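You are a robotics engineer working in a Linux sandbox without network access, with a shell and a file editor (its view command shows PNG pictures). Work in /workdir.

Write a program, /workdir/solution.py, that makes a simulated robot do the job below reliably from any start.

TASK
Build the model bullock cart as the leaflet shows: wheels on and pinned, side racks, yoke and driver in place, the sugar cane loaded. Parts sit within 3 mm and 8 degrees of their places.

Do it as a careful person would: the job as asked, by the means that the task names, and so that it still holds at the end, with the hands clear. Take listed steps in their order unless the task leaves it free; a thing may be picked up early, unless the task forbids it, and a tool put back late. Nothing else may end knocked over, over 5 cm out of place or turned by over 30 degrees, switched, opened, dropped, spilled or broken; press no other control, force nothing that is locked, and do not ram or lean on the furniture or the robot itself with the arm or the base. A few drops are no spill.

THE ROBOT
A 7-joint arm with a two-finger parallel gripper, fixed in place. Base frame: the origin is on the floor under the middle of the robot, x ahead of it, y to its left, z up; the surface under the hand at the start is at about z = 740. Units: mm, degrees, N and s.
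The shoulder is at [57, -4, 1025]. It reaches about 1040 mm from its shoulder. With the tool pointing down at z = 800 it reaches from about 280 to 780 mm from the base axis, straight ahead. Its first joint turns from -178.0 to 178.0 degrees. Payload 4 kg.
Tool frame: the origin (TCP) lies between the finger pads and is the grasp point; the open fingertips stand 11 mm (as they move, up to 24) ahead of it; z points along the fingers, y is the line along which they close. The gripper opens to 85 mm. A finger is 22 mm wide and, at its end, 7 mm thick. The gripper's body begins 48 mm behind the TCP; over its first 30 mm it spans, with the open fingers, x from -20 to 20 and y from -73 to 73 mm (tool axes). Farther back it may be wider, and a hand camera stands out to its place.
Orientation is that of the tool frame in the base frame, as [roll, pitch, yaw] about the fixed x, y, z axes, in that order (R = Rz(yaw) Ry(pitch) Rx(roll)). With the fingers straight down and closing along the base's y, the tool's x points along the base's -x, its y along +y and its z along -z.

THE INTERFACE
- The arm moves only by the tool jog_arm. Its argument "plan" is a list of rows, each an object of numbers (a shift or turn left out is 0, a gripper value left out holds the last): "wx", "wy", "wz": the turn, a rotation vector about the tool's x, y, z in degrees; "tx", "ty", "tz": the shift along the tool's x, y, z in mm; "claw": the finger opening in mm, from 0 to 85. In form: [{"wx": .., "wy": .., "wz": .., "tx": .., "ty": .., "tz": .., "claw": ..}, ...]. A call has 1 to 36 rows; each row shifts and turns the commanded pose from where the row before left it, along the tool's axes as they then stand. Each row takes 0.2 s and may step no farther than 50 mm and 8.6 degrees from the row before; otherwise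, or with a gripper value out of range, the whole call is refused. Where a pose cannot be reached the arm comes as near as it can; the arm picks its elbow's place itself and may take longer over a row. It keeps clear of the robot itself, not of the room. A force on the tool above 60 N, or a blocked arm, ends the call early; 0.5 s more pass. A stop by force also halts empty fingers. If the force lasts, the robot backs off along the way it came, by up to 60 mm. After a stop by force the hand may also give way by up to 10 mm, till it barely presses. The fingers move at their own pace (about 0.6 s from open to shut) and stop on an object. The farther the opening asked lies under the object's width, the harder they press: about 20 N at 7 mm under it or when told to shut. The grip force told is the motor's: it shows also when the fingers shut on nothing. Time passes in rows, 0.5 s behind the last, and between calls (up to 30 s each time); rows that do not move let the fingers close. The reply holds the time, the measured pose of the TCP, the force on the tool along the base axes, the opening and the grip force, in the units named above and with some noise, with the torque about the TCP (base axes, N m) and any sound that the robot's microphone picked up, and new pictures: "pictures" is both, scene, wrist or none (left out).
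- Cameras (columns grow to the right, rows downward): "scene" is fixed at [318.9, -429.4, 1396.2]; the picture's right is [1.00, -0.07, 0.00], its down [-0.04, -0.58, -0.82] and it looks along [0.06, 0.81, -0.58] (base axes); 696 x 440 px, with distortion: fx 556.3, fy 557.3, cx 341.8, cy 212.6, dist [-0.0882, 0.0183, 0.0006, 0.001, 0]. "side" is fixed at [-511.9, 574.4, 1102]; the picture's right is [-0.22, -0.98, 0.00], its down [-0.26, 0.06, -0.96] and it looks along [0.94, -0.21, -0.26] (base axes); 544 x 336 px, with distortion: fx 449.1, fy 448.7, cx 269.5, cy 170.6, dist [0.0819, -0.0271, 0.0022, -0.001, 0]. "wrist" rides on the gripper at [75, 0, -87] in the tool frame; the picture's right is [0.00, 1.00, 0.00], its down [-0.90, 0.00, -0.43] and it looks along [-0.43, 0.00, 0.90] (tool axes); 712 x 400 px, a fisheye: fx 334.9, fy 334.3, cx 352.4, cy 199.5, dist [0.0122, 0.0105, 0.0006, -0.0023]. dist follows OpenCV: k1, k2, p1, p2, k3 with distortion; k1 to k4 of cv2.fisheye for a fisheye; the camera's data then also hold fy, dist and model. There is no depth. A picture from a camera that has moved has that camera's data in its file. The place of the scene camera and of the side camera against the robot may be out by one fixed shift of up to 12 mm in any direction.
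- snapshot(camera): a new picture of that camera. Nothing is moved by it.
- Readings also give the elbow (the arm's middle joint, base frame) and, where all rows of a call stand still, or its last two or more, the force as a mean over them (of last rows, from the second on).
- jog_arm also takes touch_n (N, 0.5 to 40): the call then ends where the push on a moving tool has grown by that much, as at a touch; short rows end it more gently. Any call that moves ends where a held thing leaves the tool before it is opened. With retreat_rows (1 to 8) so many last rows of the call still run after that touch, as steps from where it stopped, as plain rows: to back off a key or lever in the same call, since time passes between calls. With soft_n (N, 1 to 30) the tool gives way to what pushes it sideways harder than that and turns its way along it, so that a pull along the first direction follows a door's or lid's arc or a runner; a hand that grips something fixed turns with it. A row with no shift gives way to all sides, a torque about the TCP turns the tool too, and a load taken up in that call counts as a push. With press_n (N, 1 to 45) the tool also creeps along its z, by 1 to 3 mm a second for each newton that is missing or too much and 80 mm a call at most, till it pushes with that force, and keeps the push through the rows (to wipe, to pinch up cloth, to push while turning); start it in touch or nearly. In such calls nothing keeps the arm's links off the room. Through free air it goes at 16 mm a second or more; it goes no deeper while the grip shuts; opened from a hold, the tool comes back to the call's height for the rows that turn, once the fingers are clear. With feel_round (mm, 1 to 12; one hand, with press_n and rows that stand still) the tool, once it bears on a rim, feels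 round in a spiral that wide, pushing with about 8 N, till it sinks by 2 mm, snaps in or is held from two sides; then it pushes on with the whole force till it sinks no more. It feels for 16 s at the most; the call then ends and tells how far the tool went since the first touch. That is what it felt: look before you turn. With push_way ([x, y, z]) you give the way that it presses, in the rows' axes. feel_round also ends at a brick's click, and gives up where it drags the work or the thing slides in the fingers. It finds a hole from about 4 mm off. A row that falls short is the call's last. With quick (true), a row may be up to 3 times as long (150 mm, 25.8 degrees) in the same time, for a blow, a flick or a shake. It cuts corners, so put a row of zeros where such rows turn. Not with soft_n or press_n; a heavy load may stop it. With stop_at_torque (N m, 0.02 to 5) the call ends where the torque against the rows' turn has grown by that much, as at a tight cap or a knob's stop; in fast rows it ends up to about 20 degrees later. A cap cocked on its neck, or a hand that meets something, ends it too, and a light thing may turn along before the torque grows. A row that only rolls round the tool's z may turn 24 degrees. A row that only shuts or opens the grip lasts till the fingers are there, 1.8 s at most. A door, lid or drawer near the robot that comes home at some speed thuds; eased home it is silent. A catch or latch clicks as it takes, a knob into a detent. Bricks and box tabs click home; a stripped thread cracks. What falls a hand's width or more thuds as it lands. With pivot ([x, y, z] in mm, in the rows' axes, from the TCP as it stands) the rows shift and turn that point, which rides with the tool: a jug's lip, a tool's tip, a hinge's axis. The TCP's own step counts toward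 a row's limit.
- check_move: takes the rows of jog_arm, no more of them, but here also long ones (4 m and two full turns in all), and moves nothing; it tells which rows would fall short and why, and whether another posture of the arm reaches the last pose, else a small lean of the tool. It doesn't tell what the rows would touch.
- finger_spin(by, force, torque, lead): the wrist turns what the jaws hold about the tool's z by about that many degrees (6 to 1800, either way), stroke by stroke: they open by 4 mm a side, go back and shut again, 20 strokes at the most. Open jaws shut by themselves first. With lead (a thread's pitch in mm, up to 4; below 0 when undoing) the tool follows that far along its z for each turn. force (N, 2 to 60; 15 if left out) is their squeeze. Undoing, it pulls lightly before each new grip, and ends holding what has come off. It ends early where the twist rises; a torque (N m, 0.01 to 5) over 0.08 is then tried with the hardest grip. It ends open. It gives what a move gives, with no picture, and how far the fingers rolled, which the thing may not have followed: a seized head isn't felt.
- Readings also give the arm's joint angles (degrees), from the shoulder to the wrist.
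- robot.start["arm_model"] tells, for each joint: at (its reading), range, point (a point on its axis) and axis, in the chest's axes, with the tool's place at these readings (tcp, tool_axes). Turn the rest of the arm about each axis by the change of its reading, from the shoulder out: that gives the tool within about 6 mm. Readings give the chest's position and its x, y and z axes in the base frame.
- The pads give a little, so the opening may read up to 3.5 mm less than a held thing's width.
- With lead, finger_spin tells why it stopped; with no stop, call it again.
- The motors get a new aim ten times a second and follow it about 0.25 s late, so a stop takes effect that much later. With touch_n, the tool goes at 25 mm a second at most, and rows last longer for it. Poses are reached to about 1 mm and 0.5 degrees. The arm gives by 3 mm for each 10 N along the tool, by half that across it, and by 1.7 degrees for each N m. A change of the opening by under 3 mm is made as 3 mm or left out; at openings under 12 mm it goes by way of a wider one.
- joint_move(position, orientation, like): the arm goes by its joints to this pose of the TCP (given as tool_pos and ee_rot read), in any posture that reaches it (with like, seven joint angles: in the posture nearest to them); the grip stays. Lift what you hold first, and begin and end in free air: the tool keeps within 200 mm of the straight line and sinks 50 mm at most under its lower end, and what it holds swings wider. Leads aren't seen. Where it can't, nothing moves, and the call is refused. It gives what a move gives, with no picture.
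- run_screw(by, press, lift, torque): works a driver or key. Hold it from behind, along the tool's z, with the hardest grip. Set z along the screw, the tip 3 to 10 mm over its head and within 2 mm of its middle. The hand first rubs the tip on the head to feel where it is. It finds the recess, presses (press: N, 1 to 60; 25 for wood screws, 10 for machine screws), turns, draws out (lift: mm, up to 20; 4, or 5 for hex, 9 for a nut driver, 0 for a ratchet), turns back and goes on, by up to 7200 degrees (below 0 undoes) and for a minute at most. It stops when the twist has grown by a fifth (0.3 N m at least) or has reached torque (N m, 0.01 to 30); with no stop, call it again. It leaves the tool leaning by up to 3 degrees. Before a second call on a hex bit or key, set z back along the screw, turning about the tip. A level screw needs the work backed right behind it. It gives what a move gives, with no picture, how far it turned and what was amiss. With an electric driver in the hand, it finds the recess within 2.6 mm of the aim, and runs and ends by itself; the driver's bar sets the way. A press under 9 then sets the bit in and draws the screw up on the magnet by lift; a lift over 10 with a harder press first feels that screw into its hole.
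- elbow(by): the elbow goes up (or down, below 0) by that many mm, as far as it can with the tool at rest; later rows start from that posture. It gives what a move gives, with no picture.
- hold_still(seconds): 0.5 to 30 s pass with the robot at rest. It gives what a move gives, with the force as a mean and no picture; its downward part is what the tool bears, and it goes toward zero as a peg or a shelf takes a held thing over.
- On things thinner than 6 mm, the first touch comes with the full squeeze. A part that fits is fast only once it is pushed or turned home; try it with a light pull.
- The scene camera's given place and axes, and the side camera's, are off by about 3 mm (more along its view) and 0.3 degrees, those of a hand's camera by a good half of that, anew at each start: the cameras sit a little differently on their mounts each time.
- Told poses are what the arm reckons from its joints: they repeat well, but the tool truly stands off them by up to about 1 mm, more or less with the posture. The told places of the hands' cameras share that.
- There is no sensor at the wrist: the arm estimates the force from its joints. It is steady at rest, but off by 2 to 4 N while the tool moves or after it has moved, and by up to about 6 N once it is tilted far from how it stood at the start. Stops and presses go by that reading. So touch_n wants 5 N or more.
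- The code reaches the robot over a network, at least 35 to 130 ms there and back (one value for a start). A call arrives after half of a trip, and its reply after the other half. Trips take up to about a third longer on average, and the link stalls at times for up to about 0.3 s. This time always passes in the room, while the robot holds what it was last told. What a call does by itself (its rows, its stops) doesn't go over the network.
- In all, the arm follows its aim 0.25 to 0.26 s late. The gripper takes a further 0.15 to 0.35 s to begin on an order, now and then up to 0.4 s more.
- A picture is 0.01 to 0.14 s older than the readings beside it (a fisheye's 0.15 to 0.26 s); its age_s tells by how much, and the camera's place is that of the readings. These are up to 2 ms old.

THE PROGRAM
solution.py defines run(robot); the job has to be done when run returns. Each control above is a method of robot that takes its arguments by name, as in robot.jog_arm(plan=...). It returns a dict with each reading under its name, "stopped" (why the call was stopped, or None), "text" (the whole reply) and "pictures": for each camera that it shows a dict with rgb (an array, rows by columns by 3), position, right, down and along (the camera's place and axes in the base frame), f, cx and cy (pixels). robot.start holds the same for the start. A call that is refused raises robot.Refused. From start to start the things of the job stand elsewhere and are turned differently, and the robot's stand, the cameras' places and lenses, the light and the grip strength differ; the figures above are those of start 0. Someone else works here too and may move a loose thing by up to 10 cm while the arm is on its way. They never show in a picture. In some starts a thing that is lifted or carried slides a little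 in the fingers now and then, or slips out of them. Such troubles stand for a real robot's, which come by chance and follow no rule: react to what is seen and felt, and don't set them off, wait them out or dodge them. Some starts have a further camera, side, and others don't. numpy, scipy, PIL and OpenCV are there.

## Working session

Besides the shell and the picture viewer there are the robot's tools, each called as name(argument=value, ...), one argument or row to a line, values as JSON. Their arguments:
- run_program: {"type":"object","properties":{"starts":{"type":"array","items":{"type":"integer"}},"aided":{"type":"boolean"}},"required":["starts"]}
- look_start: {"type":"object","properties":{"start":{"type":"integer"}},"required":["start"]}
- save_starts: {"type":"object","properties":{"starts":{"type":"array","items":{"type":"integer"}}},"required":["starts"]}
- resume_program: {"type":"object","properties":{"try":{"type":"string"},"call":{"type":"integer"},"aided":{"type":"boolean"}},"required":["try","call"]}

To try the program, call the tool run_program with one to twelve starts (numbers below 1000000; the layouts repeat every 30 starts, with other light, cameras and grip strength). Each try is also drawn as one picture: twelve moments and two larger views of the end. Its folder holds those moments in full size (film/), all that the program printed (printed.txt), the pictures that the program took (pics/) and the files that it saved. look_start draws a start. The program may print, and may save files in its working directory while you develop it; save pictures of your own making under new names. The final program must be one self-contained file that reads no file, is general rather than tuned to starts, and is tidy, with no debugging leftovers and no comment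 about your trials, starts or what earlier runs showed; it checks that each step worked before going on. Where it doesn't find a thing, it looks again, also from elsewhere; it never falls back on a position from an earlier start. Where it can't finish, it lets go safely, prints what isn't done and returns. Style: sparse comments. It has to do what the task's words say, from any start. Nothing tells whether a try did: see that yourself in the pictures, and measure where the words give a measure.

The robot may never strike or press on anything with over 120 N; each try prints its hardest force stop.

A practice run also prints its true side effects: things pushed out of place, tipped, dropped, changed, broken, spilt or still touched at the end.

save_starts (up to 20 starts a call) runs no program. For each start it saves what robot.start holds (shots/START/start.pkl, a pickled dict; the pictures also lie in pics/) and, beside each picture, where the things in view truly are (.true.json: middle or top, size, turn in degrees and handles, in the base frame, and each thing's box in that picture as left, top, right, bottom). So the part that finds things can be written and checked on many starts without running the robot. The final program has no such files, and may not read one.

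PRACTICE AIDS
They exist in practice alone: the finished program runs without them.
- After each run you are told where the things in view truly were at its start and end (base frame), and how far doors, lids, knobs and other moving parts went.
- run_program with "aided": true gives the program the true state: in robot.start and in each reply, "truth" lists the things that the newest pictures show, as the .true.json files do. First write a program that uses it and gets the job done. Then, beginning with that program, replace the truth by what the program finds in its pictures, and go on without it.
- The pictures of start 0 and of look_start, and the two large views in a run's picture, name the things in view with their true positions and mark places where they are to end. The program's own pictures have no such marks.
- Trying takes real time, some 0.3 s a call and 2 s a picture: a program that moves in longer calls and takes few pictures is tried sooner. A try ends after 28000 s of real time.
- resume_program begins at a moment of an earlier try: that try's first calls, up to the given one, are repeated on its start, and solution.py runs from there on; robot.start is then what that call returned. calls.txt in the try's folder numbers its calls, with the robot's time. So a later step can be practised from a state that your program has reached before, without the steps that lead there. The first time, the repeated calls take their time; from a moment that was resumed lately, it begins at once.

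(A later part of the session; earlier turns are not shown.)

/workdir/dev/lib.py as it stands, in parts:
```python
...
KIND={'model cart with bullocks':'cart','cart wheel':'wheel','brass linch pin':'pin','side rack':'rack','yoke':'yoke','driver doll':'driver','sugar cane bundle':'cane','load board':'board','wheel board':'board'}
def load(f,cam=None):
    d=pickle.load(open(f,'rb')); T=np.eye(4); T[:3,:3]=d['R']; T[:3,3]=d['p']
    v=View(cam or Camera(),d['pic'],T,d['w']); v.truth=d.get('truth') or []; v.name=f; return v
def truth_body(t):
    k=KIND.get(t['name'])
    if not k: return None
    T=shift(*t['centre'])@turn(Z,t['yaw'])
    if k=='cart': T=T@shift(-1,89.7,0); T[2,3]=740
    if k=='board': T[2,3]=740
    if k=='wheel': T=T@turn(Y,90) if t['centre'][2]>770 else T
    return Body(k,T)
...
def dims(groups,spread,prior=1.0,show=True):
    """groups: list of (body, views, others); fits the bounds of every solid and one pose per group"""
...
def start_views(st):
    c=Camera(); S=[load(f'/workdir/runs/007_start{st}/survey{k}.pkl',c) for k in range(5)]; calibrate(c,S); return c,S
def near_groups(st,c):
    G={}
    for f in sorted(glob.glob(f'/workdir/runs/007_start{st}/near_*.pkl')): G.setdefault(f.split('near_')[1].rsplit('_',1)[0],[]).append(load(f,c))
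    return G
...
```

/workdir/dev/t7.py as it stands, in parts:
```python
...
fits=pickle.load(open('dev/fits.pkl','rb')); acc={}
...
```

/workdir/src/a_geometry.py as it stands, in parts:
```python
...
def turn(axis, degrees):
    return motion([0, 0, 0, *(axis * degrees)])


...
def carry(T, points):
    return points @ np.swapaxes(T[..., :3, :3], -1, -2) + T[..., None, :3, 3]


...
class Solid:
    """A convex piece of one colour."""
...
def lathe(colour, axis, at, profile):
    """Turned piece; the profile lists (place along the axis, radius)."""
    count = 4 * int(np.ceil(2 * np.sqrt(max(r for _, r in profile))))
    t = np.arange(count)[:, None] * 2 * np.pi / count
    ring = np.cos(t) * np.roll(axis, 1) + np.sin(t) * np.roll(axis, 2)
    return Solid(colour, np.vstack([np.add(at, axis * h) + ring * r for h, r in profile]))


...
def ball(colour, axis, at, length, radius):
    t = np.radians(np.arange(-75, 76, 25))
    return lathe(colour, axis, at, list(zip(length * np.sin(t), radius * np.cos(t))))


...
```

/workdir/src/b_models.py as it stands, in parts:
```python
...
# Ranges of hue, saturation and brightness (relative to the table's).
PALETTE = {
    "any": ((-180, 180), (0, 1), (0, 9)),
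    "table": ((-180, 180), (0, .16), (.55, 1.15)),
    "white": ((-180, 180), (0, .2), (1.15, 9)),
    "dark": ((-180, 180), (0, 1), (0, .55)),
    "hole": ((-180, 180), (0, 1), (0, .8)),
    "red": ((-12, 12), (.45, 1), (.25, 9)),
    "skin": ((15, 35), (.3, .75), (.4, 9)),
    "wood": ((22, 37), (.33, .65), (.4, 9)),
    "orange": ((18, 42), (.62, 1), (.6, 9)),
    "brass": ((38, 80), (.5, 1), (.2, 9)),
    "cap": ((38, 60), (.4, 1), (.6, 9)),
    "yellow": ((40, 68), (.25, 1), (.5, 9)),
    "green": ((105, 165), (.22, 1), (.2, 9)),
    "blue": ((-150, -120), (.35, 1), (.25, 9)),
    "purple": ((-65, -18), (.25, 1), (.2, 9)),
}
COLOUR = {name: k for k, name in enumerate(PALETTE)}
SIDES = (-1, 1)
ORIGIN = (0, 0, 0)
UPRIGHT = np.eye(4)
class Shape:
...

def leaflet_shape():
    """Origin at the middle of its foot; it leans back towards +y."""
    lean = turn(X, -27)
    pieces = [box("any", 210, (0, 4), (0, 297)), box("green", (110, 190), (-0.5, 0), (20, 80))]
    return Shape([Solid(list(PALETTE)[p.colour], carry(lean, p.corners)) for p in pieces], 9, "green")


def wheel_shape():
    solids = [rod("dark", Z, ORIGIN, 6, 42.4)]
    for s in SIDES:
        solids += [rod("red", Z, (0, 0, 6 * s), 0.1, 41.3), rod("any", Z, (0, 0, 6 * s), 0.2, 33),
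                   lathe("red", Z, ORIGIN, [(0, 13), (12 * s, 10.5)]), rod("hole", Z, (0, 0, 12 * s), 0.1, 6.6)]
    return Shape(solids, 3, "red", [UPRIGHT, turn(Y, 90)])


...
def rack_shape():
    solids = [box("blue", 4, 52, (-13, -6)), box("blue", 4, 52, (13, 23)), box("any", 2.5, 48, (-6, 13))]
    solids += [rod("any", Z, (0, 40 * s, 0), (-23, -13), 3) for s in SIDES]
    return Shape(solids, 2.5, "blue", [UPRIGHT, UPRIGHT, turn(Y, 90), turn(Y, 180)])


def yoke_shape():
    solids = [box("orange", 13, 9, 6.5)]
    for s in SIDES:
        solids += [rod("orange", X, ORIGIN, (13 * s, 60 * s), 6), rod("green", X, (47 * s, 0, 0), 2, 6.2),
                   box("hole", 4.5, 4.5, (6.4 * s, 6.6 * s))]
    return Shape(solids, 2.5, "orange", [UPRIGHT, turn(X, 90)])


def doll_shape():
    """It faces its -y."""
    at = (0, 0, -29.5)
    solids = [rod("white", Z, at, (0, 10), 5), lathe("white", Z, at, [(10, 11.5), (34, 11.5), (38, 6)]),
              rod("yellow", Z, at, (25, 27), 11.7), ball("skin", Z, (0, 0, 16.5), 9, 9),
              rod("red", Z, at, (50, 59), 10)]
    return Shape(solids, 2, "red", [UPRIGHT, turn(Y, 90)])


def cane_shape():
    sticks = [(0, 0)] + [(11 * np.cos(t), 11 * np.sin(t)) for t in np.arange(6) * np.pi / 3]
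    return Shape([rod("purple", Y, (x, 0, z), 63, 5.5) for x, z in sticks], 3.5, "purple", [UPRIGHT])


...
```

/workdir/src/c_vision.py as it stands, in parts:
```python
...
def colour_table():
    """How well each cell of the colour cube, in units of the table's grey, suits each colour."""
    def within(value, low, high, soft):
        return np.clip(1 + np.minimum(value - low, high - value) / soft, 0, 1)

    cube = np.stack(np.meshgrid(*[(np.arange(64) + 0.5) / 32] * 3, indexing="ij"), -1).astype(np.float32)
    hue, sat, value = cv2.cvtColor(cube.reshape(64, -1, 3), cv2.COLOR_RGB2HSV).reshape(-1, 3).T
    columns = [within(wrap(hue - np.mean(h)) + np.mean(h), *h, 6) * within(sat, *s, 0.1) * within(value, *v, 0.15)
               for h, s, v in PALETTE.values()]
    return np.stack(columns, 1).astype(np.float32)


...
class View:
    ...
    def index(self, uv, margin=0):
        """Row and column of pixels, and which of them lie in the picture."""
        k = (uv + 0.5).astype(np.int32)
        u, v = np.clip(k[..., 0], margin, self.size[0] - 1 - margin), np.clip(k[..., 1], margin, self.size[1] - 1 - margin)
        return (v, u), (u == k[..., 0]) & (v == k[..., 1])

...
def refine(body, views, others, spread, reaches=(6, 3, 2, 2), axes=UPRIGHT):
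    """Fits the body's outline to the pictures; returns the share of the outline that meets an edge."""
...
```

View /workdir/pics/m.png

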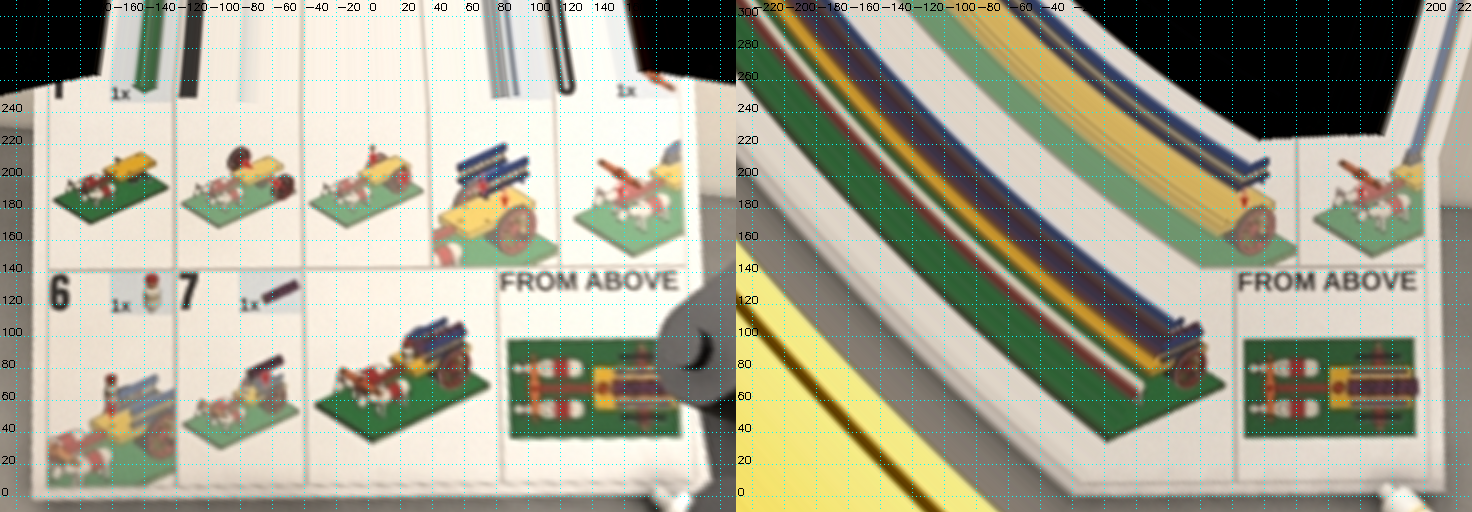

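```bash
cd /workdir && python - <<'E'
s=open('src/b_models.py').read()
a=s.index("def leaflet_shape"); b=s.index("def wheel_shape")
s=s[:a]+'''def leaflet_shape():
    """Origin at the middle of its foot; it leans back towards +y and is known by its green pictures."""
    pictures = [[(88, 38), (196, 38), (196, 98), (88, 98)], [(-32, 57), (2, 35), (76, 70), (42, 88)],
                [(-196, 184), (-172, 171), (-126, 194), (-150, 205)], [(-116, 45), (-92, 30), (-45, 54), (-69, 66)],
                [(128, 174), (165, 150), (197, 165), (160, 192)], [(-200, 8), (-122, 8), (-122, 30), (-200, 24)]]
    lean = turn(X, -27)
    solids = [Solid("green", carry(lean, np.array([(x, y, z) for x, z in p for y in (-0.5, 0)]))) for p in pictures]
    solids += [Solid("any", carry(lean, box("any", 212, (0, 4), (0, 299)).corners)), box("any", 150, (10, 140), (0, 12))]
    return Shape(solids, 8, "green")


'''+s[b:]
a=s.index("def yoke_shape"); b=s.index("def cane_shape")
s=s[:a]+'''def yoke_shape():
    solids = [box("orange", 13, 9.2, 6.5)]
    for s in SIDES:
        solids += [rod("orange", X, ORIGIN, (13 * s, 50 * s), 6.2), rod("green", X, (47.5 * s, 0, 0), 2, 6.35),
                   lathe("orange", X, ORIGIN, [(51 * s, 4), (56 * s, 6.1), (60 * s, 4.5)]),
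                   box("hole", 4.5, 4.5, (6.4 * s, 6.6 * s))]
    return Shape(solids, 2.5, "orange", [UPRIGHT, turn(X, 90)])


def doll_shape():
    """It faces its -y."""
    at = (0, 0, -29.5)
    solids = [rod("white", Z, at, (0, 10), 5), lathe("white", Z, at, [(10, 10), (11.5, 11.5), (35, 11.5), (40, 5)]),
              rod("yellow", Z, at, (26.5, 28.5), 11.7), ball("skin", Z, (0, 0, 18.5), 9, 9),
              lathe("red", Z, at, [(52, 9.4), (57.5, 8.7), (58.7, 4)])]
    return Shape(solids, 2, "red", [UPRIGHT, turn(Y, 90)])


'''+s[b:]
a=s.index("PALETTE = {"); b=s.index("COLOUR =")
s=s[:a]+'''PALETTE = {
    "any": ((-180, 180), (0, 1), (0, 9)),
    "table": ((-180, 180), (0, .16), (.6, 1.15)),
    "white": ((-180, 180), (0, .2), (1.05, 9)),
    "dark": ((-180, 180), (0, 1), (0, .7)),
    "hole": ((-180, 180), (0, 1), (0, .9)),
    "red": ((-12, 12), (.4, 1), (.25, 9)),
    "skin": ((15, 36), (.3, .8), (.4, 9)),
    "wood": ((24, 35), (.33, .48), (.4, 9)),
    "orange": ((18, 56), (.28, 1), (.7, 9)),
    "brass": ((30, 80), (.52, 1), (.2, 9)),
    "cap": ((38, 62), (.35, 1), (.6, 9)),
    "yellow": ((40, 68), (.2, 1), (.5, 9)),
    "green": ((105, 165), (.22, 1), (.2, 9)),
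    "blue": ((-150, -120), (.35, 1), (.25, 9)),
    "purple": ((-65, -18), (.22, 1), (.2, 9)),
}
'''+s[b:]
s=s.replace('box("any", 2.5, 48, (-6, 13))]','box("any", 2.3, 48, (-6, 13))]')
open('src/b_models.py','w').write(s)
s=open('src/c_vision.py').read().replace("within(sat, *s, 0.1)","within(sat, *s, 0.08)"); open('src/c_vision.py','w').write(s)
E
python dev/t7.py | grep -v "dark  \|hole  " ; cat > dev/t10.py <<'E'
exec(open('/workdir/dev/lib.py').read())
KN={'wheel':'wheel','pin':'pin','doll':'driver','yoke':'yoke','bundle':'cane','rack':'rack'}
old=pickle.load(open('dev/fits.pkl','rb')); G={}
for st in (2,4,6,10,21,28,12):
    c,S=start_views(st); T=list({tuple(t['centre']):t for v in S for t in v.truth if t['name'] in KIND}.values())
    for name,V in near_groups(st,c).items():
        f=[f for f in old if f[0]==st and f[1]==name][0]; t=f[5]; kind=f[2]
        b=truth_body(t)
        if kind=='wheel': b.pose=f[3]
        elif t['tilt']>5: continue
        others=[truth_body(o) for o in T if o['centre']!=t['centre'] and KIND[o['name']] in('cart','board','rack','yoke','cane')]
        q=refine(b,V,others,[3,3,3,1,1,3]); G.setdefault(kind,[]).append((b,V,others,q,b.at-t['centre']))
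for k,g in G.items():
    print(k,'q',np.array([x[3] for x in g]),'mean err',np.mean([x[4] for x in g],0),np.std([x[4] for x in g],0)); dims([x[:3] for x in g],[3,3,3,1,1,3])
E
python dev/t10.py
```

```text
bg table         H [-150. -120.    0.   60.  180.] S [0.   0.   0.02 0.06 0.13] V [0.27 0.7  1.02 1.11 1.23] suit 0.86
board wood       H [25. 28. 30. 32. 35.] S [0.34 0.37 0.4  0.42 0.46] V [0.55 0.95 1.17 1.3  1.39] suit 0.97
cane purple      H [-60. -52. -44.   0.  34.] S [0.16 0.26 0.37 0.44 0.49] V [0.39 0.52 0.77 0.95 1.2 ] suit 0.78
cart green       H [113. 128. 135. 139. 145.] S [0.3  0.41 0.49 0.55 0.59] V [0.64 0.86 0.98 1.11 1.23] suit 0.99
cart red         H [ -8.  -3.   0. 107. 120.] S [0.29 0.43 0.57 0.71 0.78] V [0.14 0.58 1.17 1.3  1.36] suit 0.70
cart yellow      H [47. 55. 60. 64. 75.] S [0.15 0.25 0.45 0.63 0.94] V [1.14 1.27 1.39 1.52 1.61] suit 0.94
driver red       H [-13.  -5.   0.   0.   5.] S [0.21 0.4  0.58 0.67 0.77] V [1.05 1.17 1.3  1.48 1.61] suit 0.88
driver skin      H [ 5. 19. 27. 30. 34.] S [0.24 0.42 0.51 0.58 0.73] V [0.29 0.92 1.11 1.23 1.36] suit 0.87
driver white     H [-150.    0.    0.   60.  180.] S [0.   0.   0.02 0.08 0.29] V [0.83 1.08 1.23 1.45 1.58] suit 0.88
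pin brass        H [31. 34. 41. 44. 55.] S [0.15 0.55 0.75 0.88 0.98] V [0.67 0.7  0.8  1.05 1.37] suit 0.88
pin cap          H [  0.  42.  47.  60. 180.] S [0.   0.22 0.66 0.74 0.77] V [0.98 1.05 1.27 1.48 1.64] suit 0.78
rack blue        H [-145. -139. -136. -131. -120.] S [0.28 0.49 0.63 0.69 0.71] V [0.55 0.8  1.2  1.42 1.52] suit 0.95
wheel red        H [-6. -2.  2.  7. 15.] S [0.34 0.54 0.69 0.79 0.86] V [0.58 0.83 1.14 1.48 1.61] suit 0.94
yoke green       H [ 37.  66. 120. 134. 140.] S [0.23 0.31 0.4  0.47 0.52] V [0.64 0.8  1.02 1.17 1.27] suit 0.69
yoke orange      H [23. 26. 31. 42. 60.] S [0.07 0.27 0.49 0.75 0.9 ] V [1.02 1.14 1.3  1.42 1.58] suit 0.87
cane q [0.77 0.75 0.78 0.81 0.65 0.79 0.82] mean err [ 1.53 -0.6  -4.31] [1.08 0.85 2.67]
median miss 0.469 -> 0.364
purple     -5.5(  ? )     5.5(  ? )   -63.0(  ? )    63.0(  ? )    -5.5(  ? )     5.5(  ? )
purple      5.5(  ? )   16.18(-0.3)  -63.21(-0.2)   63.19(+0.2)   -5.49(+0.0)    5.97(+0.5)
purple     0.09(+0.1)   10.70(-0.3)  -62.79(+0.2)   62.36(-0.6)     4.0(  ? )   14.83(-0.2)
purple   -10.83(+0.2)     0.0(  ? )  -64.80(-1.8)   64.70(+1.7)     4.0(  ? )   15.37(+0.3)
purple   -16.35(+0.1)    -5.5(  ? )  -63.42(-0.4)   63.61(+0.6)   -6.03(-0.5)    6.04(+0.5)
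purple    -11.0(  ? )    -0.0(  ? )   -63.0(  ? )    63.0(  ? )   -15.0(  ? )    -4.0(  ? )
purple      0.0(  ? )    11.0(  ? )   -63.0(  ? )    63.0(  ? )   -15.0(  ? )    -4.0(  ? )
driver q [0.85 0.87 0.68 0.77 0.92] mean err [ 0.01  0.21 -1.78] [0.58 0.74 2.5 ]
median miss 0.445 -> 0.369
white      -5.0(  ? )     5.0(  ? )    -5.0(  ? )     5.0(  ? )   -29.5(  ? )   -19.5(  ? )
white    -11.78(-0.3)   11.59(+0.1)  -11.58(-0.1)   11.52(+0.0)  -19.68(-0.2)    10.5(  ? )
yellow   -12.01(-0.3)   12.13(+0.4)  -12.13(-0.4)   12.39(+0.7)   -2.71(+0.3)    -1.0(  ? )
skin      -8.66(+0.3)    8.79(-0.2)   -8.78(+0.2)    8.78(-0.2)    9.85(+0.0)    27.2(  ? )
red       -9.63(-0.2)    9.59(+0.2)   -9.68(-0.3)    9.52(+0.1)   22.56(+0.1)   28.53(-0.7)
pin q [0.73 0.71 0.73 0.7  0.58 0.67 0.66 0.7  0.56 0.75 0.78 0.85] mean err [-0.2   0.32 -2.09] [0.66 0.6  1.65]
median miss 0.697 -> 0.536
brass     -5.77(+0.2)    5.81(-0.2)   -5.83(+0.2)    5.87(-0.1)    0.47(+0.5)   14.19(+0.2)
brass     -2.00(-0.0)    1.96(-0.0)   -2.00(+0.0)    1.73(-0.3)   -14.0(  ? )     0.0(  ? )
cap       -5.62(-1.1)    5.53(+1.0)   -5.36(-0.9)    5.54(+1.0)   13.09(-0.8)   12.69(-1.4)
rack q [0.94 0.97 0.87 0.5  0.82 0.17 0.97] mean err [ 0.51 -0.12 -1.11] [0.72 1.2  4.3 ]
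median miss 0.378 -> 0.315
blue      -4.01(-0.0)     4.0(  ? )  -52.34(-0.3)   52.18(+0.2)  -12.74(+0.3)   -5.03(+1.0)
blue      -3.68(+0.3)    3.98(-0.0)  -52.33(-0.3)   52.55(+0.6)   11.52(-1.5)   22.93(-0.1)
wheel q [0.79 0.57 0.5  0.44 0.57 0.81 0.42 0.76 0.65 0.59 0.85 0.8  0.83 0.62] mean err [-0.08  0.52 -1.1 ] [0.85 0.64 1.89]
median miss 0.704 -> 0.595
dark     -42.23(+0.2)   42.35(-0.0)  -41.98(+0.4)   42.01(-0.4)   -6.04(-0.0)    6.04(+0.0)
red      -41.42(-0.1)   42.86(+1.6)  -41.75(-0.4)   41.54(+0.2)   -5.82(+0.3)   -5.97(-0.1)
red       -13.0(  ? )   12.78(-0.2)  -13.39(-0.4)   13.41(+0.4)  -12.03(-0.0)     0.0(  ? )
hole      -7.41(-0.8)    5.96(-0.6)   -6.56(+0.0)    6.03(-0.6)  -11.53(+0.6)  -11.73(+0.2)
red      -40.85(+0.4)   40.85(-0.4)  -40.92(+0.4)   41.06(-0.2)    5.89(-0.0)    6.53(+0.4)
red      -13.75(-0.8)   14.04(+1.0)  -13.64(-0.6)   14.01(+1.0)     0.0(  ? )   11.77(-0.2)
hole      -6.84(-0.2)    6.65(+0.0)   -6.74(-0.1)    6.75(+0.2)   11.96(+0.1)   11.18(-0.9)
yoke q [0.86 0.93 0.87 0.73 0.85 0.96 0.95] mean err [-0.12  0.27  0.34] [0.3  1.14 0.62]
median miss 0.503 -> 0.182
orange   -12.71(+0.3)   12.85(-0.1)   -9.01(+0.2)    8.93(-0.3)   -6.69(-0.2)    6.74(+0.2)
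orange   -50.38(-0.4)   -13.0(  ? )   -6.73(-0.5)    6.61(+0.4)   -6.76(-0.6)    6.59(+0.4)
green    -49.76(-0.3)  -46.00(-0.5)   -6.21(+0.1)    6.28(-0.1)    -6.3(  ? )     6.3(  ? )
orange   -60.04(-0.0)  -51.50(-0.5)   -6.36(-0.3)    6.50(+0.4)    -6.1(  ? )    6.68(+0.6)
hole       -4.5(  ? )     4.5(  ? )    -4.5(  ? )     4.5(  ? )    -6.6(  ? )    -6.4(  ? )
orange     13.0(  ? )    50.0(  ? )   -6.74(-0.5)    6.59(+0.4)   -6.98(-0.8)    6.49(+0.3)
green      45.5(  ? )   50.11(+0.6)   -6.36(-0.0)    6.34(-0.0)    -6.3(  ? )    6.15(-0.2)
orange    51.31(+0.3)   60.39(+0.4)   -6.23(-0.1)    6.39(+0.3)    -6.1(  ? )    6.42(+0.3)
hole      -4.43(+0.1)    4.69(+0.2)   -4.54(-0.0)    4.52(+0.0)    6.24(-0.2)    6.37(-0.2)
```

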